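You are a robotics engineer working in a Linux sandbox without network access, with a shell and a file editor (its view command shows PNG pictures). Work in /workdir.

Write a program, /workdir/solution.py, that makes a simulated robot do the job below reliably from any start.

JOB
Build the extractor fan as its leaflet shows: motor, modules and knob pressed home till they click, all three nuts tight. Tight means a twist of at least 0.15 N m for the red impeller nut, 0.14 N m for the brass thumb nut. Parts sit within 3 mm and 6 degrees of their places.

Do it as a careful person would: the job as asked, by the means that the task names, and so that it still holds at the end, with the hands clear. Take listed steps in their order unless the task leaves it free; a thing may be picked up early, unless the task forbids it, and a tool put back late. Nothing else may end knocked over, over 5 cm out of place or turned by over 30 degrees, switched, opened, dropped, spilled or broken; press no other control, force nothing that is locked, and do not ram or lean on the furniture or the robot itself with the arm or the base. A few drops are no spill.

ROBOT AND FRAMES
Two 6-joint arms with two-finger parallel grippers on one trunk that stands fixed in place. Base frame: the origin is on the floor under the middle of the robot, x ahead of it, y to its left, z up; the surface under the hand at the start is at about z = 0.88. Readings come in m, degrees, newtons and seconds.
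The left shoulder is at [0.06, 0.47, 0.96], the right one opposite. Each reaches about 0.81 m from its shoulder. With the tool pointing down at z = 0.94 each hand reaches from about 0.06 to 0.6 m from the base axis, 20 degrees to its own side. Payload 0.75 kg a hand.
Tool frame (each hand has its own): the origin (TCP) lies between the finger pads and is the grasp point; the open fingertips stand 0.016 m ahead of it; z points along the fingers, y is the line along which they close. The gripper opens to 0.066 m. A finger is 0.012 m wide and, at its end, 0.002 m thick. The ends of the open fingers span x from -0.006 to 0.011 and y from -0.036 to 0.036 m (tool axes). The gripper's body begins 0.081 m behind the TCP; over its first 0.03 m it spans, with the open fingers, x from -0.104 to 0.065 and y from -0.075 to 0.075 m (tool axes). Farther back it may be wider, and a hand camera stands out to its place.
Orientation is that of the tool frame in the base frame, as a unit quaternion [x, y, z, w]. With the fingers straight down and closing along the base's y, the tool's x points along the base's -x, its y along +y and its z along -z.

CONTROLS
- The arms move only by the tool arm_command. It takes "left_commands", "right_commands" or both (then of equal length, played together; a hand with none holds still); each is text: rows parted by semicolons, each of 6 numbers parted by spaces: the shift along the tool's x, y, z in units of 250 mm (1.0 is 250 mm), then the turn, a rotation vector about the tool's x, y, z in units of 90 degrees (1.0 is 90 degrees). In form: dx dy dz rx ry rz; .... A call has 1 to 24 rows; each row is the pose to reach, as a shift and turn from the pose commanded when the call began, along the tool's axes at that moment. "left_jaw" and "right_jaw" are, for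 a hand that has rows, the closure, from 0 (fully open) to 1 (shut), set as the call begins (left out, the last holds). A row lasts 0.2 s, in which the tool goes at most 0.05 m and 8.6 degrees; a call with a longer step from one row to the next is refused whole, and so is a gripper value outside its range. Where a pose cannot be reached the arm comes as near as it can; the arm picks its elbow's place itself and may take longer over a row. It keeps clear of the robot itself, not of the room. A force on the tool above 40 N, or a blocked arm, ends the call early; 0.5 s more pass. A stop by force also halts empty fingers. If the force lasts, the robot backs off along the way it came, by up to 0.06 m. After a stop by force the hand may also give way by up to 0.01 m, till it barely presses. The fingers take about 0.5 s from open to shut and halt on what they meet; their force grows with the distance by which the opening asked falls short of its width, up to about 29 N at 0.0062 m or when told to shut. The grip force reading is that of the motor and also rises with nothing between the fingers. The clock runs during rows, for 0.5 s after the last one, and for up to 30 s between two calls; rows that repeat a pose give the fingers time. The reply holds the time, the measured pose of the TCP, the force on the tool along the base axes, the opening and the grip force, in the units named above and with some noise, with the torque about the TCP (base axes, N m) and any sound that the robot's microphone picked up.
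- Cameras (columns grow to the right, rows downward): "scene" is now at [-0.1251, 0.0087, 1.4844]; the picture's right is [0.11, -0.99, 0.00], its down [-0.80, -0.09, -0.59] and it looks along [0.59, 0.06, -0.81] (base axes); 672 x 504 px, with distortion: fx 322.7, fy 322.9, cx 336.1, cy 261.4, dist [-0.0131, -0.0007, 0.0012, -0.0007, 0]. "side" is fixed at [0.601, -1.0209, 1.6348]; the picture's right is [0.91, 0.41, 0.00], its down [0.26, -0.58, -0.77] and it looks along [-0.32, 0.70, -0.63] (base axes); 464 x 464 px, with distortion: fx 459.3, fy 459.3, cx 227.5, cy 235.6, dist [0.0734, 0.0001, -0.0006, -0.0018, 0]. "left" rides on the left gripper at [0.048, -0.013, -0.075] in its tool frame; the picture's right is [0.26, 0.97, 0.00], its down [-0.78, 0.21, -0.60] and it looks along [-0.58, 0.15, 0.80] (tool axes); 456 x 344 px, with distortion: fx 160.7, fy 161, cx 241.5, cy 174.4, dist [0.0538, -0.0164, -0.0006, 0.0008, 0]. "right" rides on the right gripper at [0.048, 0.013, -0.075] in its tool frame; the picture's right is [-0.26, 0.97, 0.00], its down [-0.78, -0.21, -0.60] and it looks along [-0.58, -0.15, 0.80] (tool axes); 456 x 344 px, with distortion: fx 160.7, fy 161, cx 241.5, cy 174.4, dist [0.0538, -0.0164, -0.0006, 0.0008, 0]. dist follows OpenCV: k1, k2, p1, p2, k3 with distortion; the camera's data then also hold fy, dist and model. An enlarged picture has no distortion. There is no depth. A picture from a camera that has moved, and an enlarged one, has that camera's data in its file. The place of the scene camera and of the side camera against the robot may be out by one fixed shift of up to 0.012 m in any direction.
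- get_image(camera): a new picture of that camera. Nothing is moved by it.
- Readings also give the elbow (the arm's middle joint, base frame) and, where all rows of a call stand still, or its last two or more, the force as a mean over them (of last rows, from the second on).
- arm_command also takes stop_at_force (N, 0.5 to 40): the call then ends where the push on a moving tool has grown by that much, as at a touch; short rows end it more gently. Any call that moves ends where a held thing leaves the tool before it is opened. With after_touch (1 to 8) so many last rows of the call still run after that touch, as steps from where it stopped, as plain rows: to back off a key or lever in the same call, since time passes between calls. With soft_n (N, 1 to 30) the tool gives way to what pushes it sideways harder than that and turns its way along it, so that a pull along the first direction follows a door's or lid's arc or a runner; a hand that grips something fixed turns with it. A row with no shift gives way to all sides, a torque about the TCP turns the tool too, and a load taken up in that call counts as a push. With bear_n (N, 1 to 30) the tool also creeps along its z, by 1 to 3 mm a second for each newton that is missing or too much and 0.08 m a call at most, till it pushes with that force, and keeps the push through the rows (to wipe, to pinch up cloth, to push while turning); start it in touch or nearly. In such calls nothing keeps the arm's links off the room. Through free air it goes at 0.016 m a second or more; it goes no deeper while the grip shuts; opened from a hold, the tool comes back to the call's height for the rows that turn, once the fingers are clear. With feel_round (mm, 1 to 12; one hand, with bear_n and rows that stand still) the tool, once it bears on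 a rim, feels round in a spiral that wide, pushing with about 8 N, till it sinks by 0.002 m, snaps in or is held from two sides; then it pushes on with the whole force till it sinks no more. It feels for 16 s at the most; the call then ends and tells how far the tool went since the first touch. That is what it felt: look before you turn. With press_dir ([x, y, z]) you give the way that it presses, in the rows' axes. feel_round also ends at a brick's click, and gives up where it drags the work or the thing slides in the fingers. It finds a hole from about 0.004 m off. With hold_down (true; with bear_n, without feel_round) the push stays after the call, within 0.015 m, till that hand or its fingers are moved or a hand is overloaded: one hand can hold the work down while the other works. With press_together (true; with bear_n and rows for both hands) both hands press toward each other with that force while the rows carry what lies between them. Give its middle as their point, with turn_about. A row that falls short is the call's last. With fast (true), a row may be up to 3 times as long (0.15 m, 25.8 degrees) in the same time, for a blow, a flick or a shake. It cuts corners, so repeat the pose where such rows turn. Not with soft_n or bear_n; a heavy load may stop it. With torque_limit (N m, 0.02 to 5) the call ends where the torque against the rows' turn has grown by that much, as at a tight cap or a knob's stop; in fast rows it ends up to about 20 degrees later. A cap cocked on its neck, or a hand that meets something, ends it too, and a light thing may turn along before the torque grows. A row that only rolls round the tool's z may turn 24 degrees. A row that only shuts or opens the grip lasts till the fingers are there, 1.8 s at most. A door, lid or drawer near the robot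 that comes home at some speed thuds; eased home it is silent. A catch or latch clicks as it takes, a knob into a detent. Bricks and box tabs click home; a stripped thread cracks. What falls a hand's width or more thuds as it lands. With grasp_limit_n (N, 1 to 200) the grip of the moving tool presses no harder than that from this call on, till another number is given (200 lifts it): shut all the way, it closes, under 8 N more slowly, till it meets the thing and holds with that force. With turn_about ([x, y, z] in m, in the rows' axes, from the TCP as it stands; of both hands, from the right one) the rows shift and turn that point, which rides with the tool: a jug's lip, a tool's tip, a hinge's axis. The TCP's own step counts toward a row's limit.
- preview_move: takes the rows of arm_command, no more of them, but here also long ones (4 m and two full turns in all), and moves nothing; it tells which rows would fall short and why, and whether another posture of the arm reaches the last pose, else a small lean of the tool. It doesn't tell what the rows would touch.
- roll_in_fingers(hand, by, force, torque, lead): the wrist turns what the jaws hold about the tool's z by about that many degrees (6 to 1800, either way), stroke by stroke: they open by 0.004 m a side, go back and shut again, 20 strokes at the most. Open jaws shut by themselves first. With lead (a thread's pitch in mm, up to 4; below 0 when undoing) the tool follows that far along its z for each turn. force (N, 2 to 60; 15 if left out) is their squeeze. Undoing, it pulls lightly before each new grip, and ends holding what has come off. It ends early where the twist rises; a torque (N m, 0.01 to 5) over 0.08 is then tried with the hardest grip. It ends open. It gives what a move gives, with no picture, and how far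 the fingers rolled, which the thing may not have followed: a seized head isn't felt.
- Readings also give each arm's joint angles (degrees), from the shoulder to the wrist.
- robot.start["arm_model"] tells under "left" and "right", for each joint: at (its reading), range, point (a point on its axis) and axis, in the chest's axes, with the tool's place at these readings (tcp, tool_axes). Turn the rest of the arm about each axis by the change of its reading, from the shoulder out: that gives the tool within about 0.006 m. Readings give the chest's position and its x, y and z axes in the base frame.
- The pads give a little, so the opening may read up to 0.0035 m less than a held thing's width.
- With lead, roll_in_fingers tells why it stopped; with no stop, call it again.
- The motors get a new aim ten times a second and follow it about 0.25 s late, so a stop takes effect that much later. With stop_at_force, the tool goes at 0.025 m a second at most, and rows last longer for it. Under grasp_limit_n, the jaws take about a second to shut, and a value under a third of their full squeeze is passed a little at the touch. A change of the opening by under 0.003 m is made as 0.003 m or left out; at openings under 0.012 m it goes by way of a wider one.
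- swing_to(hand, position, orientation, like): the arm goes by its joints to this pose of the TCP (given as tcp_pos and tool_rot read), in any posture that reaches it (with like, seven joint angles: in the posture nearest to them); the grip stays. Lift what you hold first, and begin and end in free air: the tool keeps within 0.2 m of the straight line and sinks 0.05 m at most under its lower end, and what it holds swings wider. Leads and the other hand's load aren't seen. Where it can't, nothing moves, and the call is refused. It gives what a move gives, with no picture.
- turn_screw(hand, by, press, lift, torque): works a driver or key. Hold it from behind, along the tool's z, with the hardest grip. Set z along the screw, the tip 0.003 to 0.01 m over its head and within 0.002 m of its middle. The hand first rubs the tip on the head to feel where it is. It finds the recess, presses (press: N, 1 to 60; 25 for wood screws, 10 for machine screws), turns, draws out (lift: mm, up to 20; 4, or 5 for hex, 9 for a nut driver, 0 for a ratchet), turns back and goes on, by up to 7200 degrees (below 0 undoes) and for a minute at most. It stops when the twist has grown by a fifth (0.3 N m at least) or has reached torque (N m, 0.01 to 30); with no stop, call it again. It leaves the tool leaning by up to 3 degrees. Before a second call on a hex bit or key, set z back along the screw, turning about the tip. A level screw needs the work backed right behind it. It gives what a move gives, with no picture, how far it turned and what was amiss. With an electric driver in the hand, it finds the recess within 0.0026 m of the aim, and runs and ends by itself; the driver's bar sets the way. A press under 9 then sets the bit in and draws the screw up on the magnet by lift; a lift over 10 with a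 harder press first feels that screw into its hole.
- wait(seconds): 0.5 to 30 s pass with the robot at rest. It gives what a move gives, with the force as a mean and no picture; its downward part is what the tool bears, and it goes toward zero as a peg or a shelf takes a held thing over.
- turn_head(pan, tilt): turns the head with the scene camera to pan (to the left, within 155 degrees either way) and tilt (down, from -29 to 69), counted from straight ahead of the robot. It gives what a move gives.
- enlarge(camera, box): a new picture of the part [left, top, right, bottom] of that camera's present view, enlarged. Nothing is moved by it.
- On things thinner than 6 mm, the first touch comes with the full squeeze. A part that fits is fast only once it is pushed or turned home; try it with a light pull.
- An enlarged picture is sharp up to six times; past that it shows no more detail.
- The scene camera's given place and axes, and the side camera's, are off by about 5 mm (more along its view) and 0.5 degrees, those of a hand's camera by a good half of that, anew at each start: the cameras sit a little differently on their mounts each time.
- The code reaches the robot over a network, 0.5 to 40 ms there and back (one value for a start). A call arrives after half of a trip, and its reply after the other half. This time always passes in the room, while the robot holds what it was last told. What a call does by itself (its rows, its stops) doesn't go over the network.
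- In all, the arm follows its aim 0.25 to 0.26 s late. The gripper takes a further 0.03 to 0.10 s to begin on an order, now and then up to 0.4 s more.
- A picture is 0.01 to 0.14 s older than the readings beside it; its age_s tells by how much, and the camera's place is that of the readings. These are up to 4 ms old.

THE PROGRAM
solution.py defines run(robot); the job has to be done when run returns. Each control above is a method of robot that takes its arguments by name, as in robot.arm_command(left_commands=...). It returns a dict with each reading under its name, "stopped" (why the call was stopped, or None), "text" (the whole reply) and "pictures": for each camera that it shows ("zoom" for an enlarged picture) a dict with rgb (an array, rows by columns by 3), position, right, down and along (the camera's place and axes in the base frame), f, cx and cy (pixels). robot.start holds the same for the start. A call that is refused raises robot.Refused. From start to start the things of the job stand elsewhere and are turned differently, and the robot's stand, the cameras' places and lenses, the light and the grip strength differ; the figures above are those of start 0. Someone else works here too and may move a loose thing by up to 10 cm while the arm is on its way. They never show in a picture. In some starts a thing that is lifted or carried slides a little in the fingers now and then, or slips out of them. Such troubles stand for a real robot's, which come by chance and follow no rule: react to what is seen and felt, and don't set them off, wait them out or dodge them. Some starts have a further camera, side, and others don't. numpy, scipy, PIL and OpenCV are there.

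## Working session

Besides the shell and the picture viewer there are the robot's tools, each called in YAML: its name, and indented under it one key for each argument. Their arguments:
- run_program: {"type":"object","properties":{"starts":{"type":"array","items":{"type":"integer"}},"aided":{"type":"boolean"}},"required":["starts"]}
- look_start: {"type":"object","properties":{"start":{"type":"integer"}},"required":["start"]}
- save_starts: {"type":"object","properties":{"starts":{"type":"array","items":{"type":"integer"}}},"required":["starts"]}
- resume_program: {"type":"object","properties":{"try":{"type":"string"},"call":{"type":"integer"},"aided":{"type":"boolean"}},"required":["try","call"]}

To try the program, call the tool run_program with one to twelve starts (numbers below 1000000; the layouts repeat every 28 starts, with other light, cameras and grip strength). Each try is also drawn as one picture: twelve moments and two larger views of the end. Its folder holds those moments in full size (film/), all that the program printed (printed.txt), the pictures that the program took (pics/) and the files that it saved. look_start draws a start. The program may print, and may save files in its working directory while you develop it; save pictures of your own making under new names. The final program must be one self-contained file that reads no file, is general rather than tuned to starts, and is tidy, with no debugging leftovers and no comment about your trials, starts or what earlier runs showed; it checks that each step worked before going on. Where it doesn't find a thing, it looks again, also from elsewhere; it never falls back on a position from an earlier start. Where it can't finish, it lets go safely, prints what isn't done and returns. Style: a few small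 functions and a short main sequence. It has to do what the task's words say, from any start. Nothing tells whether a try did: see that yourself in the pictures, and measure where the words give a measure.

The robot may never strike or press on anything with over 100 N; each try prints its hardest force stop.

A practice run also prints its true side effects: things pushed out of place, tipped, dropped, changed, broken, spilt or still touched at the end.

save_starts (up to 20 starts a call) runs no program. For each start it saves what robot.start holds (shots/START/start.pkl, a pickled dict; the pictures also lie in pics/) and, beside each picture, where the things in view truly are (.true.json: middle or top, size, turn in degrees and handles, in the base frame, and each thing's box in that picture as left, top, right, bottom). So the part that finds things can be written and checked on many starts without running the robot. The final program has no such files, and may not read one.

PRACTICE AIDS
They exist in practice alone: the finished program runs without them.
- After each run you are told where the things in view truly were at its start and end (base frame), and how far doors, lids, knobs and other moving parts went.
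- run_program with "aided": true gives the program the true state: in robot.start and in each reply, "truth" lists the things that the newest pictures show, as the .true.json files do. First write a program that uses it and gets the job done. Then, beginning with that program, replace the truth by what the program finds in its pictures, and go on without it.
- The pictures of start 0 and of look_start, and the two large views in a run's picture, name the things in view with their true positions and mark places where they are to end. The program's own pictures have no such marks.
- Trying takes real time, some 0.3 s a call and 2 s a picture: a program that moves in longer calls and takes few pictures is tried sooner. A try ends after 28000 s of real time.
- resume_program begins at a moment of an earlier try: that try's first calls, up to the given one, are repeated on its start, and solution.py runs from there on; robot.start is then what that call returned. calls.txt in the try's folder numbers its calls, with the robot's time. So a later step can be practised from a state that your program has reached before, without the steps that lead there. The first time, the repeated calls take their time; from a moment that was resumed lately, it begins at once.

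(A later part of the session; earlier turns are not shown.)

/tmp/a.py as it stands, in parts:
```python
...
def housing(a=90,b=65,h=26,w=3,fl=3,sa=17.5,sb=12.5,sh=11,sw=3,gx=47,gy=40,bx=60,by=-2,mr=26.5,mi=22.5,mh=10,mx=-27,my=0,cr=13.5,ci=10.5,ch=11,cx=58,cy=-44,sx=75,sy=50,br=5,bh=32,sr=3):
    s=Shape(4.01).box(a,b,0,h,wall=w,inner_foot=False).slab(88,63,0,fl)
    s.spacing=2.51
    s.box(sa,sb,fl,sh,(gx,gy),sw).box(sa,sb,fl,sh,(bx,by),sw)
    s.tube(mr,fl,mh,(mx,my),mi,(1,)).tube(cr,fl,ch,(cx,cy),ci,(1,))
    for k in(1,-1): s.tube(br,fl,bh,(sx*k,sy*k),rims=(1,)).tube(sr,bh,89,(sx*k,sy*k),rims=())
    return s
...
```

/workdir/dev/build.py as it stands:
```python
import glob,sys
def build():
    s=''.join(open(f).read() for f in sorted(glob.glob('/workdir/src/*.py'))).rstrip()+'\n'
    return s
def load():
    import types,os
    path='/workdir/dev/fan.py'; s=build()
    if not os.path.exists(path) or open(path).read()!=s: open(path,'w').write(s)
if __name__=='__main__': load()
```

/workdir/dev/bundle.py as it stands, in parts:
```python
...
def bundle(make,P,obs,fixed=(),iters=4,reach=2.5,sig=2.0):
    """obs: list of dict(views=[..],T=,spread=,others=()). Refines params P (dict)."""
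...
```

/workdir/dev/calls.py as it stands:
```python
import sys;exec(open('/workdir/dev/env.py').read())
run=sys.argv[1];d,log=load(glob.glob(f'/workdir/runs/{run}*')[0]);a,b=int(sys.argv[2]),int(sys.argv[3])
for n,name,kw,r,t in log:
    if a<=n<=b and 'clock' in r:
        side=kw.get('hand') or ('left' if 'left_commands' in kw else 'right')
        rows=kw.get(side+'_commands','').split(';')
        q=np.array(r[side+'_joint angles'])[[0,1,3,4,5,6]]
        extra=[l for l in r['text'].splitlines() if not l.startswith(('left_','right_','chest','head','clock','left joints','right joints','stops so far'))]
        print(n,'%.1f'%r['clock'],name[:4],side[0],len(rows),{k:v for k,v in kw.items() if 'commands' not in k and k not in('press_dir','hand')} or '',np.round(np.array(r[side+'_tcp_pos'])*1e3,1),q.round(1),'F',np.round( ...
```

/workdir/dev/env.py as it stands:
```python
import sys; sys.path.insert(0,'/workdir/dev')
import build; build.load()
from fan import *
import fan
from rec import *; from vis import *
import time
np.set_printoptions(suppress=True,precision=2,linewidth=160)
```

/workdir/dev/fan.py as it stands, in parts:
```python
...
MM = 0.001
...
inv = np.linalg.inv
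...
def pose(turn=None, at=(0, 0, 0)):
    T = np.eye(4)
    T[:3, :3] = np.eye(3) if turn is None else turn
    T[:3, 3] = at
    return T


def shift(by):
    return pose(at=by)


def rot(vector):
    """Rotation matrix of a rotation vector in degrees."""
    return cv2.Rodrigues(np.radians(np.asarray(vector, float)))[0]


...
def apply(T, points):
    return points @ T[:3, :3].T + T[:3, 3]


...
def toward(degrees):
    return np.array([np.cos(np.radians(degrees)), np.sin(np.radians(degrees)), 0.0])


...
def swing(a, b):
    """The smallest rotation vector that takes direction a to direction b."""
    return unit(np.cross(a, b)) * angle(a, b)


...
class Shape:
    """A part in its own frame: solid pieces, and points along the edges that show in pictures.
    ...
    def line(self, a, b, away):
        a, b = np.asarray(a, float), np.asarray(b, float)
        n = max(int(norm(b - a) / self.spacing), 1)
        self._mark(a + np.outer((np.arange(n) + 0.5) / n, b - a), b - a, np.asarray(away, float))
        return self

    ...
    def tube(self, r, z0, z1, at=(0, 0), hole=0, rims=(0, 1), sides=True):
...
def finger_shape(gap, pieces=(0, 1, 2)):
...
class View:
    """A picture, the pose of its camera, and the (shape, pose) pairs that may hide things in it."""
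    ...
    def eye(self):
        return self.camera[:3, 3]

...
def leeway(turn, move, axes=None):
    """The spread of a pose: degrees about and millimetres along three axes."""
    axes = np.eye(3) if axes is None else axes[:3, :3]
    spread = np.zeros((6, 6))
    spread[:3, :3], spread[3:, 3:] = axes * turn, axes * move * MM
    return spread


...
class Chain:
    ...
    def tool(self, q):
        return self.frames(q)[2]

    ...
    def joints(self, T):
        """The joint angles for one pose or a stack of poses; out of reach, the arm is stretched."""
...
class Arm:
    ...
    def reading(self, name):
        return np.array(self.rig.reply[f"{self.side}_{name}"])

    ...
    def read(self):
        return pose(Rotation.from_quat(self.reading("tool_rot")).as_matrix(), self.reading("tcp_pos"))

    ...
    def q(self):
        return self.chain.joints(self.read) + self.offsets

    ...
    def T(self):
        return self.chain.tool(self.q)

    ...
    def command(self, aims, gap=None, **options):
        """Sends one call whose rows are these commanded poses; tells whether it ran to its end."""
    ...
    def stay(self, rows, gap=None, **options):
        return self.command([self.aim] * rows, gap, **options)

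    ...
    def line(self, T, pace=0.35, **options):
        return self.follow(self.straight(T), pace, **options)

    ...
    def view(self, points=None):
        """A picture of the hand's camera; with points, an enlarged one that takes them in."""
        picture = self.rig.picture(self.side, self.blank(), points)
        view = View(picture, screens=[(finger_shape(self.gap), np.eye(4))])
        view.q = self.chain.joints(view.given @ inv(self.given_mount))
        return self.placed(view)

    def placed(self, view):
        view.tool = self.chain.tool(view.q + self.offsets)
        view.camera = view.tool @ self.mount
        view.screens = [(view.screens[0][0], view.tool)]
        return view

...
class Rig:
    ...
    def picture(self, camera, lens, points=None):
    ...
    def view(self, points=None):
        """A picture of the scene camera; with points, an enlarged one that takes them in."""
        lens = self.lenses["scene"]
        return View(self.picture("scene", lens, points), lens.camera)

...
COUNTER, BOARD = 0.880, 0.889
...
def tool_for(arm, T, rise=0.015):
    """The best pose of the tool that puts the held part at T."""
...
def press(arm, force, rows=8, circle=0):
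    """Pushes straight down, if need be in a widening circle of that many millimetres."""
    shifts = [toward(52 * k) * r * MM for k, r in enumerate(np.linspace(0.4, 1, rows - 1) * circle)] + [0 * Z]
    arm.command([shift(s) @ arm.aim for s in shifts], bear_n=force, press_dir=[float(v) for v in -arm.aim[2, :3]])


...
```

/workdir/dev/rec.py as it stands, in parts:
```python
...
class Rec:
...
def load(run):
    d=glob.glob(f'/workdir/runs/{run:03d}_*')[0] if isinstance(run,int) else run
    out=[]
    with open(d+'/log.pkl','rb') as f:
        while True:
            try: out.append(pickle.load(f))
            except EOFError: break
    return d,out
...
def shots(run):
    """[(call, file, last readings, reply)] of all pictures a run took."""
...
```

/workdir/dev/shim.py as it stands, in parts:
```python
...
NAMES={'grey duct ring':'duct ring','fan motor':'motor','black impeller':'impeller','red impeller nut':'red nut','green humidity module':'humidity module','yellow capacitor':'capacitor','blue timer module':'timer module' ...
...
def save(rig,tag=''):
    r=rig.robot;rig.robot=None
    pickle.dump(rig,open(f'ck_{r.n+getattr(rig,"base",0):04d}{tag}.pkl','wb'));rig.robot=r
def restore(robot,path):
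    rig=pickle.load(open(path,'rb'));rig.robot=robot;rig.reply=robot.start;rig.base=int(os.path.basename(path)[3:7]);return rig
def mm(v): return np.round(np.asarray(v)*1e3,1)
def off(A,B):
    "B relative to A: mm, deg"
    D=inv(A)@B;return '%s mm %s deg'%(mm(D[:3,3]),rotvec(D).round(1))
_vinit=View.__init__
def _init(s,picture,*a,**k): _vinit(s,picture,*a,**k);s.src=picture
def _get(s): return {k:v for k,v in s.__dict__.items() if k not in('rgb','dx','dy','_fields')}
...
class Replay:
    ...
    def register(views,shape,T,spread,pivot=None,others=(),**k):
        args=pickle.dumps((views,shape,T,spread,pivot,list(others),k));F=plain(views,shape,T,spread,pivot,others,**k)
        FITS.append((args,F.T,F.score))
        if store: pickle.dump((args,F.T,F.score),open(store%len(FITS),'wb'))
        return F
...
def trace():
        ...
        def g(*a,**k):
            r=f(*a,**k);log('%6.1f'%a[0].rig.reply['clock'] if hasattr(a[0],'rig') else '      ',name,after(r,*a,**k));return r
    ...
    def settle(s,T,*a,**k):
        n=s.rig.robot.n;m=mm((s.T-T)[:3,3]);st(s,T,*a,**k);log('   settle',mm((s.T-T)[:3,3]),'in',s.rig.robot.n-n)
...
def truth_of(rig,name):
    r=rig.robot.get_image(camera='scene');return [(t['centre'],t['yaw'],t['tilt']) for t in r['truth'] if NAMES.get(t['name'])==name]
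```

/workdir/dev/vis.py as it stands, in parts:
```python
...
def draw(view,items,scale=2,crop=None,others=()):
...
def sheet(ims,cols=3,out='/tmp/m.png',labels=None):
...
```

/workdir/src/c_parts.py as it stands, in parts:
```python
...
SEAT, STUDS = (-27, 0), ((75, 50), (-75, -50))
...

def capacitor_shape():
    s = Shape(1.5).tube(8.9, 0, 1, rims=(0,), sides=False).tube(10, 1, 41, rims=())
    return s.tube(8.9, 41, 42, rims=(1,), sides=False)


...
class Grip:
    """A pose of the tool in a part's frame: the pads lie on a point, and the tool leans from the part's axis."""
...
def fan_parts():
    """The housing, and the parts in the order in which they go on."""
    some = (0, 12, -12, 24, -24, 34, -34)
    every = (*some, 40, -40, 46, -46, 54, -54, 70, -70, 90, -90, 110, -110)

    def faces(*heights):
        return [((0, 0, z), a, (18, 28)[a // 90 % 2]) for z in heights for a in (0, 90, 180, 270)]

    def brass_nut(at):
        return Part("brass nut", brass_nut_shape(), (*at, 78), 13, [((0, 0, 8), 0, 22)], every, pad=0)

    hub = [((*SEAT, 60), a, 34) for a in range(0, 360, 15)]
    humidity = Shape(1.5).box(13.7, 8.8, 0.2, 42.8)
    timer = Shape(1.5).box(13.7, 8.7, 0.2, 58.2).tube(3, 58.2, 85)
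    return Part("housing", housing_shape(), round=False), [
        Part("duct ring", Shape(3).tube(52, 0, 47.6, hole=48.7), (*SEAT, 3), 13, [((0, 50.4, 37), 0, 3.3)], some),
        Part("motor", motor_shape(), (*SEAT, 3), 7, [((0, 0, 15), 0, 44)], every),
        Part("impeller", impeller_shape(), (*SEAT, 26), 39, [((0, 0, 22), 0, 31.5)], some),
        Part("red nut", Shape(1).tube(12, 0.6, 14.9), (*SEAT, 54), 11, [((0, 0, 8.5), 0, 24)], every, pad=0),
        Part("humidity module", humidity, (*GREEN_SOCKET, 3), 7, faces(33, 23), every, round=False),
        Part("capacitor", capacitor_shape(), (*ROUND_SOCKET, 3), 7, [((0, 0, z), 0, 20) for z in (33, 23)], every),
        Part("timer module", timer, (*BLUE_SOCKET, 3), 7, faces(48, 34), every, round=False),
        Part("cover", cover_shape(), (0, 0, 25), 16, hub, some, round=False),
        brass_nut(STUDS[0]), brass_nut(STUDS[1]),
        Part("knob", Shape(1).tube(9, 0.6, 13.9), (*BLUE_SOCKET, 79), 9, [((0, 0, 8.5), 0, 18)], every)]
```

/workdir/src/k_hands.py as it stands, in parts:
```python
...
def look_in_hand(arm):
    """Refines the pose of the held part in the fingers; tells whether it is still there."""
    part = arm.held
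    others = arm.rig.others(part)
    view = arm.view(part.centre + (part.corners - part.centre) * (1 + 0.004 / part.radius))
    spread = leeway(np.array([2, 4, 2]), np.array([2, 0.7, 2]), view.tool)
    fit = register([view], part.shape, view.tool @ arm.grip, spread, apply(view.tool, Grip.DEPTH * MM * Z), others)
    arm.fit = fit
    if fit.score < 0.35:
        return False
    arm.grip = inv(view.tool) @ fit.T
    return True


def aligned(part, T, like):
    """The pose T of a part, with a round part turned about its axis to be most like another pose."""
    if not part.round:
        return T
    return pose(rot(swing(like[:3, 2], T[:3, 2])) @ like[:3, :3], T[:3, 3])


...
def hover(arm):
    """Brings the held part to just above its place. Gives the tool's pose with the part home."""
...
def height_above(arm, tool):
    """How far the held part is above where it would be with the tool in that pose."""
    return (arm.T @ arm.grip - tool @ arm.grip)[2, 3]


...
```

```bash
cd /workdir
python3 - <<'E'
exec(open('/workdir/dev/env.py').read())
for run in (12,14,15,16):
  d,log=load(run);last={}
  for n,name,kw,r,t in log:
    h=[l for l in r.get('text','').splitlines() if l.startswith('heard')]
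    if h: print(run,n,r['clock'],h)
    for t in r.get('truth',[]):
        if t['name']=='fan motor' and run in(12,16) and t['centre'][1]<0.1 and t['centre'][1]>0:
            v=(t['centre'][2],t['yaw'],t['tilt'])
            if last.get(t['name'])!=v: print(run,n,t['name'],t['centre'],v)
            last[t['name']]=v
E
python3 dev/calls.py 016 66 80; ls runs/016_start0/pics | grep png | tail -14 | tr '\n' ' '
```

```text
12 83 fan motor [0.334, 0.048, 0.949] (0.949, -134.0, 1)
12 86 fan motor [0.333, 0.048, 0.941] (0.941, -134.0, 1)
12 89 fan motor [0.333, 0.049, 0.932] (0.932, -134.0, 1)
12 92 fan motor [0.332, 0.048, 0.925] (0.925, -134.0, 1)
12 93 110.4 ['heard: snap']
12 93 fan motor [0.333, 0.047, 0.924] (0.924, -134.0, 0)
16 0 fan motor [0.335, 0.045, 0.924] (0.924, -134.0, 0)
16 77 222.3 ['heard: pop']
16 77 fan motor [0.333, 0.045, 0.925] (0.925, -134.0, 2)
16 79 fan motor [0.334, 0.045, 0.925] (0.925, 129.0, 0)
16 85 fan motor [0.333, 0.044, 0.925] (0.925, 46.0, 2)
16 91 fan motor [0.333, 0.044, 0.925] (0.925, 44.0, 1)
16 97 fan motor [0.334, 0.044, 0.925] (0.925, -37.0, 1)
16 103 fan motor [0.333, 0.043, 0.926] (0.926, -89.0, 3)
66 212.3 arm_ l 2  [246.3 135.3 929.3] [ 62.9  12.8  99.1  -4.   74.  -12.8] F [ -1.   1. -10.] M [-0.33 -0.05  0.03] g23.0 
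68 214.8 arm_ l 9  [ 332.3   43.  1007.8] [59.1 30.7 55.5 -4.1 93.1 -3.4] F [ 3. -7.  7.] M [0.21 0.26 0.  ] g23.0 
71 217.0 arm_ l 7  [333.9  41.2 978. ] [59.1 33.  57.3 -4.3 91.1 -3.3] F [ 2. -3.  6.] M [0.17 0.23 0.03] g23.0 
74 218.6 arm_ l 4  [333.6  42.8 970.8] [59.8 34.2 56.9 -6.2 92.2 -2.2] F [-11.  21.  -7.] M [-0.26 -0.04 -0.04] g23.0 
75 219.3 arm_ l 1  [332.7  41.5 980.6] [60.  34.4 54.7 -6.2 94.1 -2.2] F [-12.  22.  -7.] M [-0.26 -0.06 -0.01] g23.0 
76 220.4 arm_ l 3  [333.8  40.4 975. ] [60.  34.4 55.7 -6.3 92.7 -2.3] F [ 14. -25.   5.] M [0.32 0.11 0.07] g23.0 
77 222.3 arm_ l 7  [332.9  40.6 968.6] [60.  34.  57.7 -6.2 90.9 -2.1] F [ 13. -23.   7.] M [0.33 0.18 0.01] g23.2 ['heard: pop']
79 229.2 roll l 1 {'by': 100, 'lead': 1.5, 'torque': 0.17} [333.   40.8 968.5] [  60.    33.6   58.3   -6.3   90.2 -101.8] F [  7. -11.   1.] M [0.09 0.16 0.05] g37.1 ['fingers rolled: 100.0', 'strokes: 2']
235_scene.png 236_scene.png 237_scene.png 238_zoom.png 241_scene.png 242_scene.png 243_scene.png 244_scene.png 245_zoom.png 248_scene.png 249_scene.png 250_scene.png 251_scene.png 252_zoom.png 
```

```bash
cd /workdir && cat > /tmp/v.py <<'E'
exec(open('/workdir/dev/env.py').read())
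from shim import *
sh={n:f for n,f,*_ in shots(16)}
print(sorted(glob.glob('/workdir/runs/016_start0/ck*')))
print([(n,os.path.basename(f)[4:8]) for n,f in sh.items() if n>25])
d,log=load(16)
ims=[]
for ck in sorted(glob.glob('/workdir/runs/016_start0/ck*'))[1:]:
    rig=pickle.load(open(ck,'rb'));n=int(os.path.basename(ck)[3:7])-109
    arm=[a for a in rig.arms if a.held][0]
    k=max(m for m in sh if m<=n)
    if 'hover' in ck: k-=1
    v=View(picture(sh[k]),screens=[(finger_shape(arm.gap),np.eye(4))]);v.q=arm.chain.joints(v.given@inv(arm.given_mount));arm.placed(v)
    ims.append(draw(v,[(arm.held.shape,v.tool@arm.grip)],1))
    print(k,[ (t['centre'],t['tilt']) for t in log[k][3].get('truth',[]) if t['name']=='red impeller nut'],apply(v.tool@arm.grip,arm.held.middle))
for k in [k for k in sh if k>77 and 'zoom' in sh[k]][:3]: ims.append(picture(sh[k])['rgb'])
sheet(ims,3)
E
python3 /tmp/v.py
```

```text
['/workdir/runs/016_start0/ck_0144_done.pkl', '/workdir/runs/016_start0/ck_0153_picked.pkl', '/workdir/runs/016_start0/ck_0176_picked.pkl', '/workdir/runs/016_start0/ck_0185_hover.pkl']
[(34, 'scen'), (35, 'scen'), (37, 'zoom'), (39, 'zoom'), (44, 'zoom'), (46, 'zoom'), (52, 'zoom'), (56, 'zoom'), (58, 'zoom'), (67, 'zoom'), (69, 'zoom'), (70, 'zoom'), (72, 'zoom'), (73, 'zoom'), (78, 'scen'), (80, 'scen'), (81, 'scen'), (82, 'scen'), (83, 'scen'), (84, 'zoom'), (86, 'scen'), (87, 'scen'), (88, 'scen'), (89, 'scen'), (90, 'zoom'), (92, 'scen'), (93, 'scen'), (94, 'scen'), (95, 'scen'), (96, 'zoom'), (98, 'scen'), (99, 'scen'), (100, 'scen'), (101, 'scen'), (102, 'zoom'), (104, 'scen'), (105, 'scen'), (106, 'scen'), (107, 'scen'), (108, 'zoom')]
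44 [([0.227, -0.273, 0.932], 1)] [ 0.23 -0.27  0.93]
67 [([0.245, 0.14, 0.922], 2)] [0.25 0.14 0.92]
72 [([0.333, 0.045, 0.971], 3)] [0.33 0.04 0.97]
```

View /tmp/m.png

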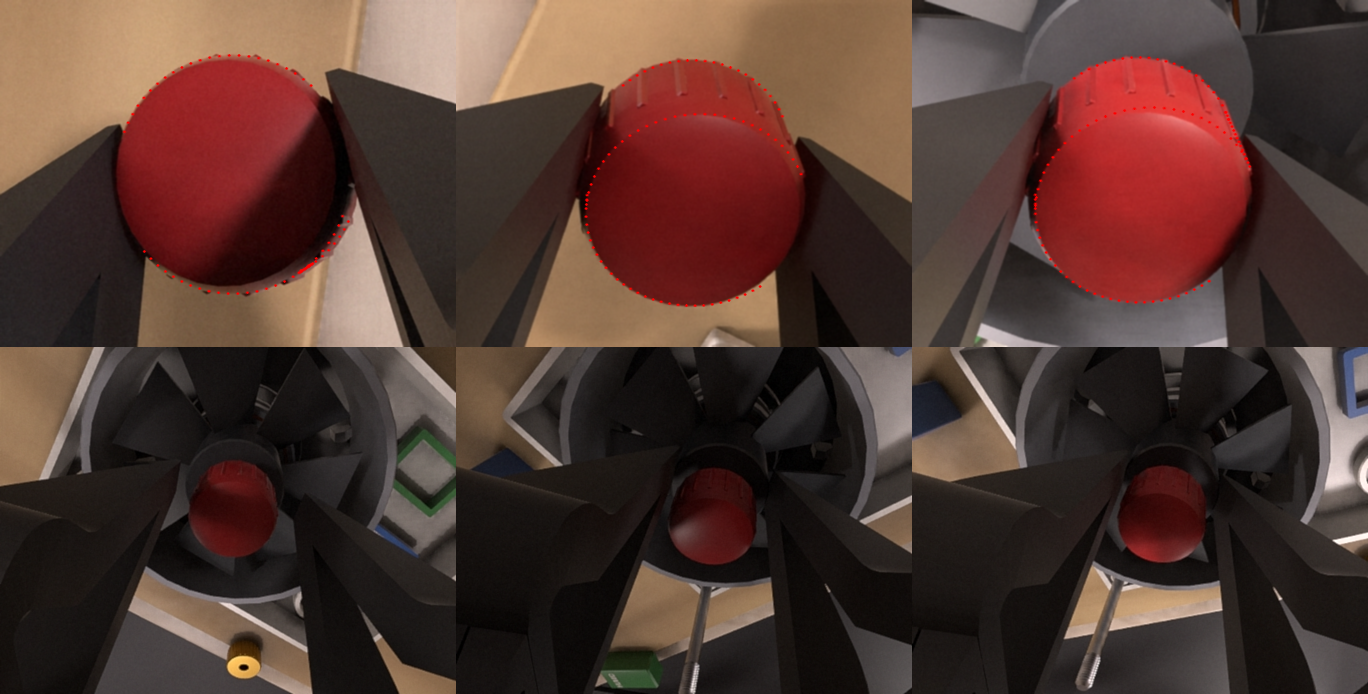

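```bash
cd /workdir && cat dev/bundle.py; head -3 runs/016_start0/calls.txt; sed -n '175,177p' runs/016_start0/calls.txt; python3 - <<'E'
exec(open('/workdir/dev/env.py').read())
sh={n:f for n,f,*_ in shots(16)}
ims=[]
for k in (39,56,58,67):
    im=picture(sh[k])['rgb'];im=np.clip((im/255.)**0.7*300,0,255).astype(np.uint8);ims.append(cv2.resize(im[30:330,80:400],None,fx=1.3,fy=1.3,interpolation=cv2.INTER_CUBIC))
sheet(ims[1:],3)
E
```

```text
from fan import *
def bundle(make,P,obs,fixed=(),iters=4,reach=2.5,sig=2.0):
    """obs: list of dict(views=[..],T=,spread=,others=()). Refines params P (dict)."""
    P=dict(P);P0=dict(P);keys=[k for k in P if k not in fixed]
    for it in range(iters):
        S=make(**P);e=1e-3
        Sp=[make(**{**P,k:P[k]+e}) for k in keys]
        A=np.eye(len(keys))/sig**2*4;b=np.array([P0[k]-P[k] for k in keys])/sig**2*4;sc=[];rs=[]
        for o in obs:
            F=Fit(o['views'],S,o['T'],o['spread'],others=o.get('others',()),reach=reach);o['T']=T=F.T;sc.append(F.score)
            piv=apply(T,S.corners.mean(0));JJ=[];KK=[];gg=[];ww=[]
            for v in o['views']:
                eye=apply(inv(T),v.eye);rows=S.edges_from(eye)
                m=v.shows(apply(T,rows[:,:3]+.15e-3*rows[:,6:]),[(S,T),*o.get('others',())])
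                if m.sum()<4: continue
                uv,n=v.trace(rows[m,:3],rows[m,3:6],T);g,w=v.nearest_edges(uv,n,reach)
                W=apply(T,rows[m,:3]);sl=np.stack([((v.project(W+1e-5*a)-uv)*n).sum(1)*1e5 for a in(X,Y,Z)],1)
                J=np.hstack([np.radians(np.cross(W-piv,sl)),sl])@o['spread']
                K=[]
                for s in Sp:
                    r2=s.edges_from(eye)
                    K.append(((apply(T,r2[m,:3])-W)*sl).sum(1)/e if len(r2)==len(rows) else np.zeros(len(W)))
                JJ.append(J);KK.append(np.array(K).T);gg.append(g);ww.append(w/(1+(g/(reach/2.5))**2)**2)
            if not JJ: continue
            J,K,g,w=map(np.concatenate,(JJ,KK,gg,ww));rs.append(np.sqrt((w*g*g).sum()/w.sum()))
            Hi=inv(J.T@(J*w[:,None])+np.eye(J.shape[1]));B=K.T@(J*w[:,None])
            A+=K.T@(K*w[:,None])-B@Hi@B.T;b+=K.T@(w*g)-B@Hi@(J.T@(w*g))
        d=np.linalg.solve(A,b)
        for k,x in zip(keys,d): P[k]+=x
    sd=np.sqrt(np.diag(inv(A)))
    print('score %.2f rms %.2f'%(np.mean(sc),np.mean(rs)),' '.join('%s=%.2f%s'%(k,P[k],'(%.1f)'%s if s>.1 else '') for k,s in zip(keys,sd)))
    return P
1 2.3 s arm_command
2 5.1 s arm_command
3 5.1 s enlarge
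175 212.3 s arm_command
176 212.4 s enlarge
177 214.8 s arm_command
```

View /tmp/m.png

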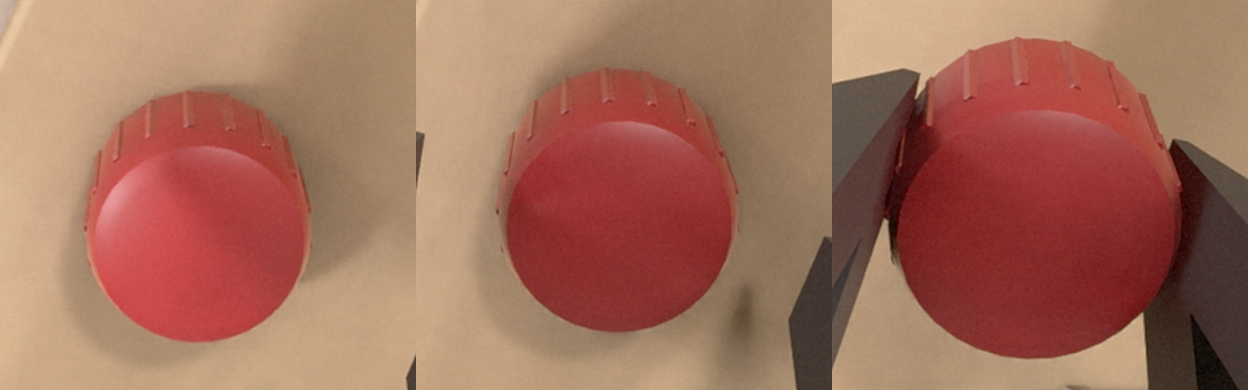

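```bash
cd /workdir && cat >> dev/shim.py <<'E'
def run_views(run,ck):
    "{call: placed View} for the hand pictures of a run, with the calibration of a checkpoint"
    import rec
    rig=pickle.load(open(glob.glob(f'/workdir/runs/{ck}')[0],'rb'));out={}
    for n,f,last,r,kw in rec.shots(glob.glob(f'/workdir/runs/{run}*')[0]):
        if kw['camera'] in('left','right'):
            def make(f=f,last=last,kw=kw):
                arm=rig.arms[kw['camera']=='right'];v=View(rec.picture(f),screens=[(finger_shape(last[arm.side+'_finger_gap']),np.eye(4))])
                v.q=arm.chain.joints(v.given@inv(arm.given_mount));return arm.placed(v)
            out[n]=make
    return rig,out
E
cat > /tmp/v.py <<'E'
exec(open('/workdir/dev/env.py').read())
from shim import *
from bundle import bundle
rig,V=run_views('016','016_start0/ck_0176*')
def make(r,z0,z1,rt,zt): return Shape(1).tube(r,z0,z1,rims=(0,)).tube(rt,z1,zt,rims=(1,),sides=False)
sp=leeway(np.array([.3,.3,0]),np.array([3,3,.5]))
obs=[dict(views=[V[37](),V[39]()],T=shift([.227,-.271,BOARD]),spread=sp),dict(views=[V[52]()],T=shift([.247,.137,BOARD]),spread=sp),dict(views=[V[56](),V[58]()],T=shift([.247,.137,BOARD]),spread=sp)]
P=dict(r=12,z0=.3,z1=13,rt=11,zt=15)
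for o in obs: o['T']=register(o['views'],make(**P),o['T'],sp).T
P=bundle(make,P,obs,fixed=('z1',),iters=5,reach=4)
print([mm(o['T'][:3,3]) for o in obs])
sheet([draw(o['views'][-1],[(make(**P),o['T'])],1) for o in obs],3)
E
python3 /tmp/v.py
```

```text
score 0.63 rms 0.55 r=12.08 z0=-0.53(0.5) rt=11.18 zt=14.28(0.4)
[array([ 226.9, -269.9,  888.6]), array([247.6, 134.2, 889.6]), array([248.9, 132.5, 888. ])]
```

View /tmp/m.png

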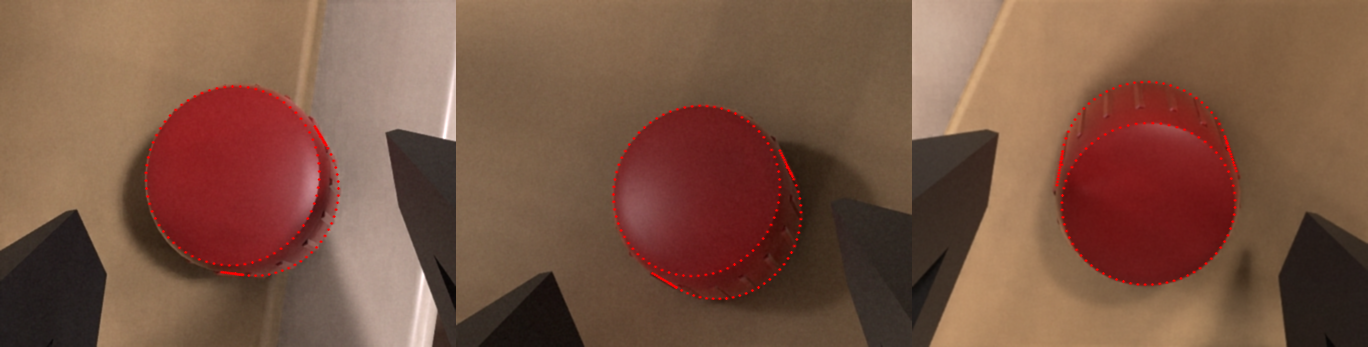

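```bash
cd /workdir && python3 - <<'E'
p='src/c_parts.py';s=open(p).read()
s=s.replace('''def capacitor_shape():''','''def cap_shape(r, height):
    return Shape(1).tube(r, 0, height - 1.5, rims=(0,)).tube(0.93 * r, height - 1.5, height, rims=(1,), sides=False)


def capacitor_shape():''')
s=s.replace("Shape(1).tube(12, 0.6, 14.9)","cap_shape(12.05, 14.8)").replace("Shape(1).tube(9, 0.6, 13.9)","cap_shape(9.05, 14)")
s=s.replace('(*SEAT, 26), 39,','(*SEAT, 27), 38,').replace("(*SEAT, 54), 11,","(*SEAT, 55), 10,")
open(p,'w').write(s)
p='src/k_hands.py';s=open(p).read()
a=s.index("    spread = leeway(np.array([2, 4, 2])");b=s.index("def aligned")
s=s[:a]+'''    pads = apply(view.tool, Grip.DEPTH * MM * Z)
    snug, loose = (register([view], part.shape, view.tool @ arm.grip, leeway(*np.array(spread), view.tool), pads, others)
                   for spread in (([0.3, 0.6, 0.3], [1, 0.7, 0.7]), ([3, 7, 3], [2.5, 1, 3])))
    fit = loose if loose.score > snug.score + 0.04 else snug
    arm.fit = fit
    if fit.score < 0.35:
        return False
    arm.grip = inv(view.tool) @ fit.T
    return True


'''+s[b:]
s+='''

def roll(arm, degrees, step=22, **options):
    count = int(abs(degrees) / step) + 1
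    return arm.command([arm.aim @ pose(rot(Z * degrees * (k + 1) / count)) for k in range(count)], **options)
'''
open(p,'w').write(s)
p='dev/shim.py';s=open(p).read()
s=s.replace("rig.base=int(os.path.basename(path)[3:7]);return rig","""rig.base=int(os.path.basename(path)[3:7])
    h,ps=fan_parts()
    for old,new in zip([rig.housing,*rig.parts],[h,*ps]):
        for a in rig.arms:
            if a.held is old: a.hold=min(new.grips,key=lambda g:abs(g.T-a.hold.T).sum())
        old.__dict__.update({k:v for k,v in new.__dict__.items() if k not in('T','mounted')})
    return rig""")
s=s.replace("""    r=rig.robot.get_image(camera='scene');return [(t['centre'],t['yaw'],t['tilt']) for t in r['truth'] if NAMES.get(t['name'])==name]""","""    r=rig.reply;return ' '.join('%s%s y%d t%d'%(n[:5],mm(t['centre']).astype(int),t['yaw'],t['tilt']) for n in name.split(',') for t in r['truth'] if NAMES.get(t['name'])==n)""")
open(p,'w').write(s)
E
cat > solution.py <<'E'
exec(open('/workdir/dev/env.py').read())
import shim
from shim import *
def run(robot):
    robot=Rec(robot);rig=restore(robot,glob.glob('/workdir/runs/016_start0/ck_0176_picked.pkl')[0]);trace()
    arm=rig.arms[0];part=arm.held
    arm.grip=aligned(part,shift([0,0,0])@inv(arm.hold.T),arm.grip)
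    fan.look_in_hand(arm)
    def st(tag): log(tag,'h %.1f q6 %.0f gap %.1f'%(height_above(arm,tool)*1e3,arm.q[5],arm.gap*1e3),arm.reading('wrist_force'),arm.reading('moment'),truth_of(rig,'red nut,motor,housing'),[l[:90] for l in rig.reply['text'].splitlines() if l.startswith(('heard','stopped'))])
    arm.stay(3,0,grasp_limit_n=8)
    tool=fan.hover(arm);save(rig,'_hover');st('hover')
    arm.line(shift((part.depth-4*MM)*Z)@tool,0.05);st('down')
    for k in range(9):
        ok=roll(arm,155-arm.q[5],bear_n=3,torque_limit=0.08);st('roll')
        if not ok: break
        here=arm.T
        arm.line(here);arm.stay(3,arm.hold.ajar+2*MM);st('open')
        roll(arm,-155-arm.q[5]);st('back')
        goal=pose(rot(swing(arm.T[:3,2],-Z))@arm.T[:3,:3],[*(rig.housing.T@part.home)[:2,3],here[2,3]])
        arm.settle(goal,3*MM*Z,1.5)
        arm.stay(6,0,grasp_limit_n=8);st('shut')
    save(rig,'_seated')
E
```

```text
(no output)
```

resume_program:
  try: "016_start0"
  call: 176
  aided: true

```text
start 0: the program ran to its end; ended at 350 s after 74 calls; force stops 0; side effects: xf wheel is still touched; picture: runs/017_start0/film.png
truly, at the start (base frame, m): fan housing middle [0.332, 0.02, 0.934], turned -90.0 degrees; grey duct ring middle [0.377, -0.155, 0.913], turned -90.0 degrees; black impeller middle [0.384, -0.284, 0.903], turned -90.0 degrees; fan cover middle [0.388, 0.356, 0.922], turned -144.0 degrees; fan motor middle [0.27, -0.125, 0.92], turned -90.0 degrees; red impeller nut middle [0.227, -0.271, 0.897], turned 6.0 degrees; blue timer module middle [0.387, 0.155, 0.931], turned -90.0 degrees; green humidity module middle [0.223, 0.236, 0.898], turned 152.0 degrees; yellow capacitor middle [0.425, 0.004, 0.899], turned 10.0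 degrees; brass thumb nut middle [0.268, -0.197, 0.895], turned -107.0 degrees; brass thumb nut middle [0.224, -0.036, 0.895], turned 62.0 degrees; blue timer knob middle [0.303, -0.245, 0.896], turned -35.0 degrees; fan parts board middle [0.332, 0.01, 0.884], turned -90.0 degrees; tooth mug middle [0.494, 0.165, 0.928], turned 0.0 degrees; toothbrush middle [0.471, -0.035, 0.888], turned -92.0 degrees; toothbrush middle [0.504, -0.025, 0.888], turned -88.0 degrees
truly, at the end (base frame, m): fan housing middle [0.334, 0.017, 0.934], turned -90.0 degrees; grey duct ring middle [0.334, 0.045, 0.917], turned -1.0 degrees; black impeller middle [0.334, 0.045, 0.932], turned -102.0 degrees; fan cover middle [0.389, 0.356, 0.922], turned -144.0 degrees; fan motor middle [0.335, 0.044, 0.925], turned -161.0 degrees; red impeller nut middle [0.334, 0.044, 0.96], turned 87.0 degrees; blue timer module middle [0.387, 0.155, 0.931], turned -90.0 degrees; green humidity module middle [0.223, 0.235, 0.898], turned 152.0 degrees; yellow capacitor middle [0.428, 0.004, 0.899], turned 10.0 degrees; brass thumb nut middle [0.268, -0.197, 0.895], turned -107.0 degrees; brass thumb nut middle [0.224, -0.036, 0.895], turned 62.0 degrees; blue timer knob middle [0.303, -0.245, 0.896], turned -35.0 degrees; fan parts board middle [0.332, 0.01, 0.884], turned -90.0 degrees; toothbrush middle [0.471, -0.035, 0.888], turned -92.0 degrees; toothbrush middle [0.504, -0.025, 0.888], turned -88.0 degrees; tooth mug middle [0.494, 0.165, 0.928], turned 0.0 degrees
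truly, parts that move: ultraviolet steriliser start button slides from 0 (shut) to 3 (open) mm: -0 at the start, -0 to -0 on the way, -0 at the end; counter top left drawer slides from 0 (shut) to 391 (open) mm: 0 at the start, 0 to 0 on the way, 0 at the end; ultrasonic cleaner start button slides from 0 (shut) to 3 (open) mm: -0 at the start, -0 to -0 on the way, -0 at the end
```

```bash
cd /workdir && cut -c1-260 runs/017_start0/log.txt
```

```text
 212.4 look_in_hand 0.67 n=98 gap 23.0 [-1.3  0.1  2.1] mm [-1.4 -4.3  0. ] deg
 216.0 look_in_hand 0.66 n=102 gap 23.5 [-1.4  0.1  2.2] mm [-1.4 -4.1  0. ] deg
   housing left 0.71 n=733 [ 1.6 -0.1  0. ] mm [ 0.  0. -0.] deg
   settle [ 0.8 -0.2 -7.7] in 1
 218.3 look_in_hand 0.69 n=102 gap 23.5 [-1.4  0.1  2.2] mm [-1.4 -4.1  0. ] deg
   housing left 0.69 n=631 [-0.1  0.1 -0. ] mm [ 0.  0. -0.] deg
   settle [ 0.7 -0.5 -2.5] in 1
hover h 11.5 q6 2 gap 23.5 [ 17.  -25.4   5.4] [0.32 0.09 0.01] red n[334  45 964] y119 t0 motor[334  45 924] y-134 t0 housi[334  18 934] y-90 t0 []
down h 7.9 q6 2 gap 23.5 [ 15.3 -23.4   5.8] [ 0.26  0.29 -0.01] red n[334  45 961] y119 t0 motor[334  45 924] y-133 t0 housi[334  18 934] y-90 t0 []
roll h 6.4 q6 154 gap 23.5 [ 1.9 -4.8  4. ] [-0.13 -0.18  0.07] red n[336  42 961] y-31 t3 motor[335  44 925] y-147 t3 housi[334  18 934] y-90 t0 ['heard: pop']
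open h 6.0 q6 155 gap 33.5 [  8.1 -13.1   6.8] [0.33 0.05 0.01] red n[334  46 961] y-33 t0 motor[334  46 925] y-148 t0 housi[334  18 934] y-90 t0 []
back h 6.2 q6 -154 gap 33.5 [ 2.7 -3.1  2. ] [0.28 0.12 0.  ] red n[334  46 961] y-33 t0 motor[334  46 925] y-148 t0 housi[334  18 934] y-90 t0 []
   settle [-0.2 -0.4  2.4] in 3
shut h 6.9 q6 -153 gap 23.3 [-0.5  0.7  2.5] [-0.16  0.04 -0.01] red n[334  46 961] y-33 t0 motor[334  46 925] y-148 t0 housi[334  18 934] y-90 t0 []
roll h 1.5 q6 154 gap 23.4 [ 1.5 -3.8  6.1] [ 0.02 -0.07  0.05] red n[335  45 960] y21 t0 motor[334  45 925] y133 t0 housi[334  18 934] y-90 t0 []
open h 1.3 q6 155 gap 33.4 [ 3.1 -5.8  2.5] [0.26 0.02 0.04] red n[334  45 960] y21 t0 motor[334  45 925] y132 t0 housi[334  18 934] y-90 t0 []
back h -0.4 q6 -154 gap 33.4 [-4.4  7.1 -1.1] [-0.13  0.    0.01] red n[334  45 960] y21 t0 motor[334  45 925] y132 t0 housi[334  18 934] y-90 t0 []
   settle [ 1.1 -0.2 -0.9] in 3
shut h 0.2 q6 -154 gap 30.5 [ 14.6 -22.7   4.5] [0.32 0.14 0.01] red n[334  45 960] y21 t0 motor[334  45 925] y132 t0 housi[334  18 934] y-90 t0 []
roll h -3.9 q6 154 gap 30.6 [  6.6 -10.5  10.4] [0.08 0.2  0.05] red n[335  44 960] y147 t1 motor[335  45 925] y-102 t1 housi[334  18 934] y-90 t0 []
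open h -4.4 q6 155 gap 33.5 [ 10.1 -15.7   3.8] [ 0.24  0.23 -0.01] red n[334  45 960] y146 t0 motor[334  45 925] y-102 t0 housi[334  18 934] y-90 t0 []
back h -4.5 q6 -154 gap 33.5 [ 2.8 -2.  -0.8] [ 0.1   0.11 -0.02] red n[334  45 960] y150 t0 motor[334  45 925] y-99 t0 housi[334  18 934] y-90 t0 []
   settle [ 1.  -0.6 -0.7] in 3
shut h -5.3 q6 -155 gap 30.5 [ 3.2 -4.   5.4] [0.13 0.21 0.  ] red n[334  45 960] y150 t0 motor[334  45 925] y-99 t0 housi[334  18 934] y-90 t0 []
roll h -9.0 q6 154 gap 30.7 [  6.7 -11.   14.5] [0.23 0.21 0.03] red n[336  44 960] y-122 t2 motor[335  44 925] y-11 t2 housi[334  18 934] y-90 t0 []
open h -8.1 q6 155 gap 32.7 [-2.4  4.8 -3.1] [-0.22 -0.24 -0.02] red n[333  44 961] y-122 t1 motor[334  44 925] y-11 t1 housi[334  18 934] y-90 t0 []
back h -8.0 q6 -154 gap 32.4 [ 1.9 -3.5  1.4] [ 0.09 -0.01 -0.01] red n[334  45 960] y-117 t0 motor[334  45 925] y-6 t0 housi[334  18 934] y-90 t0 []
   settle [-0.8 -1.   0.6] in 1
shut h -8.5 q6 -154 gap 30.6 [  9.3 -13.2   3.4] [-0.18 -0.03  0.02] red n[333  45 960] y-117 t1 motor[333  45 925] y-6 t1 housi[334  18 934] y-90 t0 []
roll h -11.3 q6 155 gap 30.6 [ 0.6 -1.1  5.4] [-0.26 -0.2   0.09] red n[334  44 960] y-46 t0 motor[334  44 925] y65 t0 housi[334  18 934] y-90 t0 []
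open h -11.3 q6 155 gap 33.5 [ 0.3 -0.1  0.1] [ 0.18 -0.01  0.  ] red n[334  44 960] y-47 t0 motor[334  44 925] y65 t0 housi[334  18 934] y-90 t0 []
back h -11.5 q6 -155 gap 33.5 [ 6.9 -9.1  5.3] [0.24 0.19 0.  ] red n[334  44 960] y-47 t0 motor[334  44 925] y65 t0 housi[334  18 934] y-90 t0 []
   settle [-0.3 -0.5  0.2] in 5
shut h -11.0 q6 -155 gap 31.2 [-3.7  5.2 -0.2] [-0.3  -0.26 -0.03] red n[333  45 960] y-46 t0 motor[334  45 925] y65 t0 housi[334  18 934] y-90 t0 []
roll h -14.3 q6 154 gap 30.7 [ 3.4 -8.8  8.3] [0.13 0.09 0.06] red n[334  44 960] y66 t1 motor[334  44 925] y177 t1 housi[334  18 934] y-90 t0 []
open h -14.3 q6 155 gap 33.5 [-0.2  0.8  3. ] [0.28 0.13 0.02] red n[333  43 961] y65 t2 motor[333  44 925] y177 t2 housi[334  18 934] y-90 t0 []
back h -13.5 q6 -154 gap 33.7 [ 3.1 -1.3  2.8] [ 0.04  0.07 -0.06] red n[334  44 960] y-3 t0 motor[334  44 925] y109 t0 housi[334  18 934] y-90 t0 []
   settle [-0.1  0.3  1.7] in 1
shut h -12.6 q6 -154 gap 30.6 [-9.1 16.6 -0.3] [ 0.02  0.07 -0.04] red n[334  44 960] y-1 t0 motor[334  44 925] y110 t0 housi[334  18 934] y-90 t0 []
roll h -14.7 q6 155 gap 30.9 [-1.6  1.8  6.8] [-0.01  0.21  0.13] red n[333  42 960] y99 t2 motor[334  43 925] y-150 t2 housi[334  17 934] y-90 t0 []
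open h -14.5 q6 155 gap 33.5 [-4.4  8.3  0.6] [-0.33 -0.04 -0.05] red n[332  42 960] y100 t3 motor[333  43 925] y-149 t3 housi[334  17 934] y-90 t0 []
back h -13.8 q6 -154 gap 33.8 [ 5.7 -8.9  7. ] [ 0.32  0.19 -0.07] red n[333  43 960] y37 t1 motor[334  43 925] y149 t1 housi[334  17 934] y-90 t0 []
   settle [-0.6 -0.   1.3] in 1
shut h -13.3 q6 -154 gap 30.6 [-6.7 11.5  0.3] [0.05 0.13 0.  ] red n[334  44 960] y40 t0 motor[334  44 925] y151 t0 housi[334  17 934] y-90 t0 []
roll h -14.4 q6 155 gap 30.8 [-2.9  3.6  7.3] [0.02 0.29 0.13] red n[334  42 960] y127 t2 motor[335  43 925] y-121 t2 housi[334  17 934] y-90 t0 []
open h -14.1 q6 155 gap 33.5 [ 3.7 -4.3  4.3] [0.29 0.12 0.04] red n[334  42 961] y128 t2 motor[334  43 925] y-121 t2 housi[334  17 934] y-90 t0 []
back h -13.4 q6 -154 gap 33.7 [-6.8 11.9 -3.2] [-0.21 -0.25  0.01] red n[334  43 960] y48 t0 motor[334  43 925] y159 t0 housi[334  17 934] y-90 t0 []
   settle [0.1 0.9 0.9] in 1
shut h -13.4 q6 -154 gap 30.9 [-10.3  16.5   0.3] [-0.2  -0.23  0.01] red n[334  44 960] y47 t0 motor[334  44 925] y158 t0 housi[334  17 934] y-90 t0 []
roll h -13.9 q6 154 gap 30.8 [-4.   8.1  3.9] [-0.36 -0.13  0.04] red n[334  43 960] y141 t1 motor[335  43 925] y-108 t1 housi[334  17 934] y-90 t0 []
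open h -13.9 q6 155 gap 33.8 [-3.3  4.7  2.9] [-0.06  0.15  0.02] red n[334  43 960] y141 t1 motor[334  44 925] y-108 t1 housi[334  17 934] y-90 t0 []
back h -13.8 q6 -154 gap 33.9 [ 1.5 -3.4  6.1] [0.07 0.26 0.  ] red n[334  43 960] y88 t0 motor[335  44 925] y-161 t0 housi[334  17 934] y-90 t0 []
   settle [0.9 0.6 0.1] in 1
shut h -13.7 q6 -154 gap 30.9 [-12.3  19.6  -1.1] [-0.37 -0.1  -0.03] red n[334  44 960] y87 t0 motor[335  44 925] y-161 t0 housi[334  17 934] y-90 t0 []
```

```bash
cd /workdir
python3 dev/calls.py 017 8 12 | cut -c1-140
cat > solution.py <<'E'
exec(open('/workdir/dev/env.py').read())
import shim
from shim import *
def run(robot):
    robot=Rec(robot);rig=restore(robot,glob.glob('/workdir/runs/017_start0/ck_*_hover.pkl')[0]);trace()
    arm=rig.arms[0];part=arm.held
    tool=tool_for(arm,rig.housing.T@part.home)
    tang=toward(arm.q[0]+90);rad=toward(arm.q[0])
    def st(tag):
        d=(arm.T-tool)[:3,3]*1e3;F=arm.reading('wrist_force');h=[l[:90] for l in rig.reply['text'].splitlines() if l.startswith(('heard','stopped'))]
        log(tag,'t %.1f r %.1f h %.1f gap %.1f Ft %.1f Fr %.0f Fz %.0f'%(d@tang,d@rad,d[2],arm.gap*1e3,F@tang,F@rad,F[2]),truth_of(rig,'red nut,motor,housing'),h or '');return h
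    arm.line(shift((part.depth-4*MM)*Z)@tool,0.05);st('down')
    arm.stay(4,0,grasp_limit_n=200);st('grip')
    here=arm.T
    for k,force in enumerate((0,8,16,0)):
        for j in range(9):
            opt=dict(bear_n=force) if force else {}
            if force and j==0: arm.stay(8,**opt);base=arm.aim
            if j==0: base=arm.aim
            arm.command([shift(tang*(-1)**k*0.8*MM*(j+1))@base]*3,**opt) if not force else arm.command([shift(tang*(-1)**k*0.8*MM)@arm.aim]*3,**opt)
            if st('push%d'%force): break
        arm.line(here);st('back')
        press(arm,28);st('press');arm.line(here)
E
```

```text
9 220.0 arm_ l 4  [335.4  40.7 970.9] [58.4 36.2 53.3 -2.8 94.9 -3.8] F [ 17. -25.   5.] M [0.32 0.09 0.01] g23.5 
10 221.5 arm_ l 5  [335.1  41.3 967.3] [58.4 35.8 54.6 -2.8 93.8 -3.8] F [ 15. -23.   6.] M [ 0.26  0.29 -0.01] g23.5 
11 224.7 arm_ l 7 {'bear_n': 3, 'torque_limit': 0.08} [334.3  42.1 966. ] [  58.5   34.3   57.4   -2.9   91.1 -155.9] F [ 2. -5.  4.] M [-0.
12 225.6 arm_ l 2  [333.9  42.1 966. ] [  58.5   34.3   57.4   -2.8   91.2 -156.3] F [-4.  6. -1.] M [-0.25 -0.22 -0.04] g23.5 
```

```bash
cd /workdir && ls runs/017_start0/*.pkl
```

```text
runs/017_start0/ck_0185_hover.pkl
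runs/017_start0/ck_0250_seated.pkl
runs/017_start0/log.pkl
```

resume_program:
  try: "017_start0"
  call: 185
  aided: true

```text
start 0: the program ran to its end; ended at 288 s after 52 calls; force stops 0; side effects: xf spinner is still touched; picture: runs/018_start0/film.png
truly, at the start (base frame, m): fan housing middle [0.332, 0.02, 0.934], turned -90.0 degrees; grey duct ring middle [0.377, -0.155, 0.913], turned -90.0 degrees; black impeller middle [0.384, -0.284, 0.903], turned -90.0 degrees; fan cover middle [0.388, 0.356, 0.922], turned -144.0 degrees; fan motor middle [0.27, -0.125, 0.92], turned -90.0 degrees; red impeller nut middle [0.227, -0.271, 0.897], turned 6.0 degrees; blue timer module middle [0.387, 0.155, 0.931], turned -90.0 degrees; green humidity module middle [0.223, 0.236, 0.898], turned 152.0 degrees; yellow capacitor middle [0.425, 0.004, 0.899], turned 10.0 degrees; brass thumb nut middle [0.268, -0.197, 0.895], turned -107.0 degrees; brass thumb nut middle [0.224, -0.036, 0.895], turned 62.0 degrees; blue timer knob middle [0.303, -0.245, 0.896], turned -35.0 degrees; fan parts board middle [0.332, 0.01, 0.884], turned -90.0 degrees; tooth mug middle [0.494, 0.165, 0.928], turned 0.0 degrees; toothbrush middle [0.471, -0.035, 0.888], turned -92.0 degrees; toothbrush middle [0.504, -0.025, 0.888], turned -88.0 degrees
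truly, at the end (base frame, m): fan housing middle [0.337, 0.018, 0.934], turned -91.0 degrees; grey duct ring middle [0.338, 0.046, 0.917], turned -1.0 degrees; black impeller middle [0.339, 0.044, 0.931], turned 134.0 degrees; fan cover middle [0.389, 0.356, 0.922], turned -144.0 degrees; fan motor middle [0.338, 0.045, 0.924], turned -134.0 degrees; red impeller nut middle [0.332, 0.044, 0.986], turned 122.0 degrees; blue timer module middle [0.387, 0.155, 0.931], turned -90.0 degrees; green humidity module middle [0.223, 0.235, 0.898], turned 152.0 degrees; yellow capacitor middle [0.428, 0.004, 0.899], turned 10.0 degrees; brass thumb nut middle [0.268, -0.197, 0.895], turned -107.0 degrees; brass thumb nut middle [0.224, -0.036, 0.895], turned 62.0 degrees; blue timer knob middle [0.303, -0.245, 0.896], turned -35.0 degrees; fan parts board middle [0.332, 0.01, 0.884], turned -90.0 degrees; toothbrush middle [0.471, -0.035, 0.888], turned -92.0 degrees; toothbrush middle [0.504, -0.025, 0.888], turned -88.0 degrees; tooth mug middle [0.494, 0.165, 0.928], turned 0.0 degrees
truly, parts that move: counter top left drawer slides from 0 (shut) to 391 (open) mm: 0 at the start, 0 to 0 on the way, 0 at the end
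```

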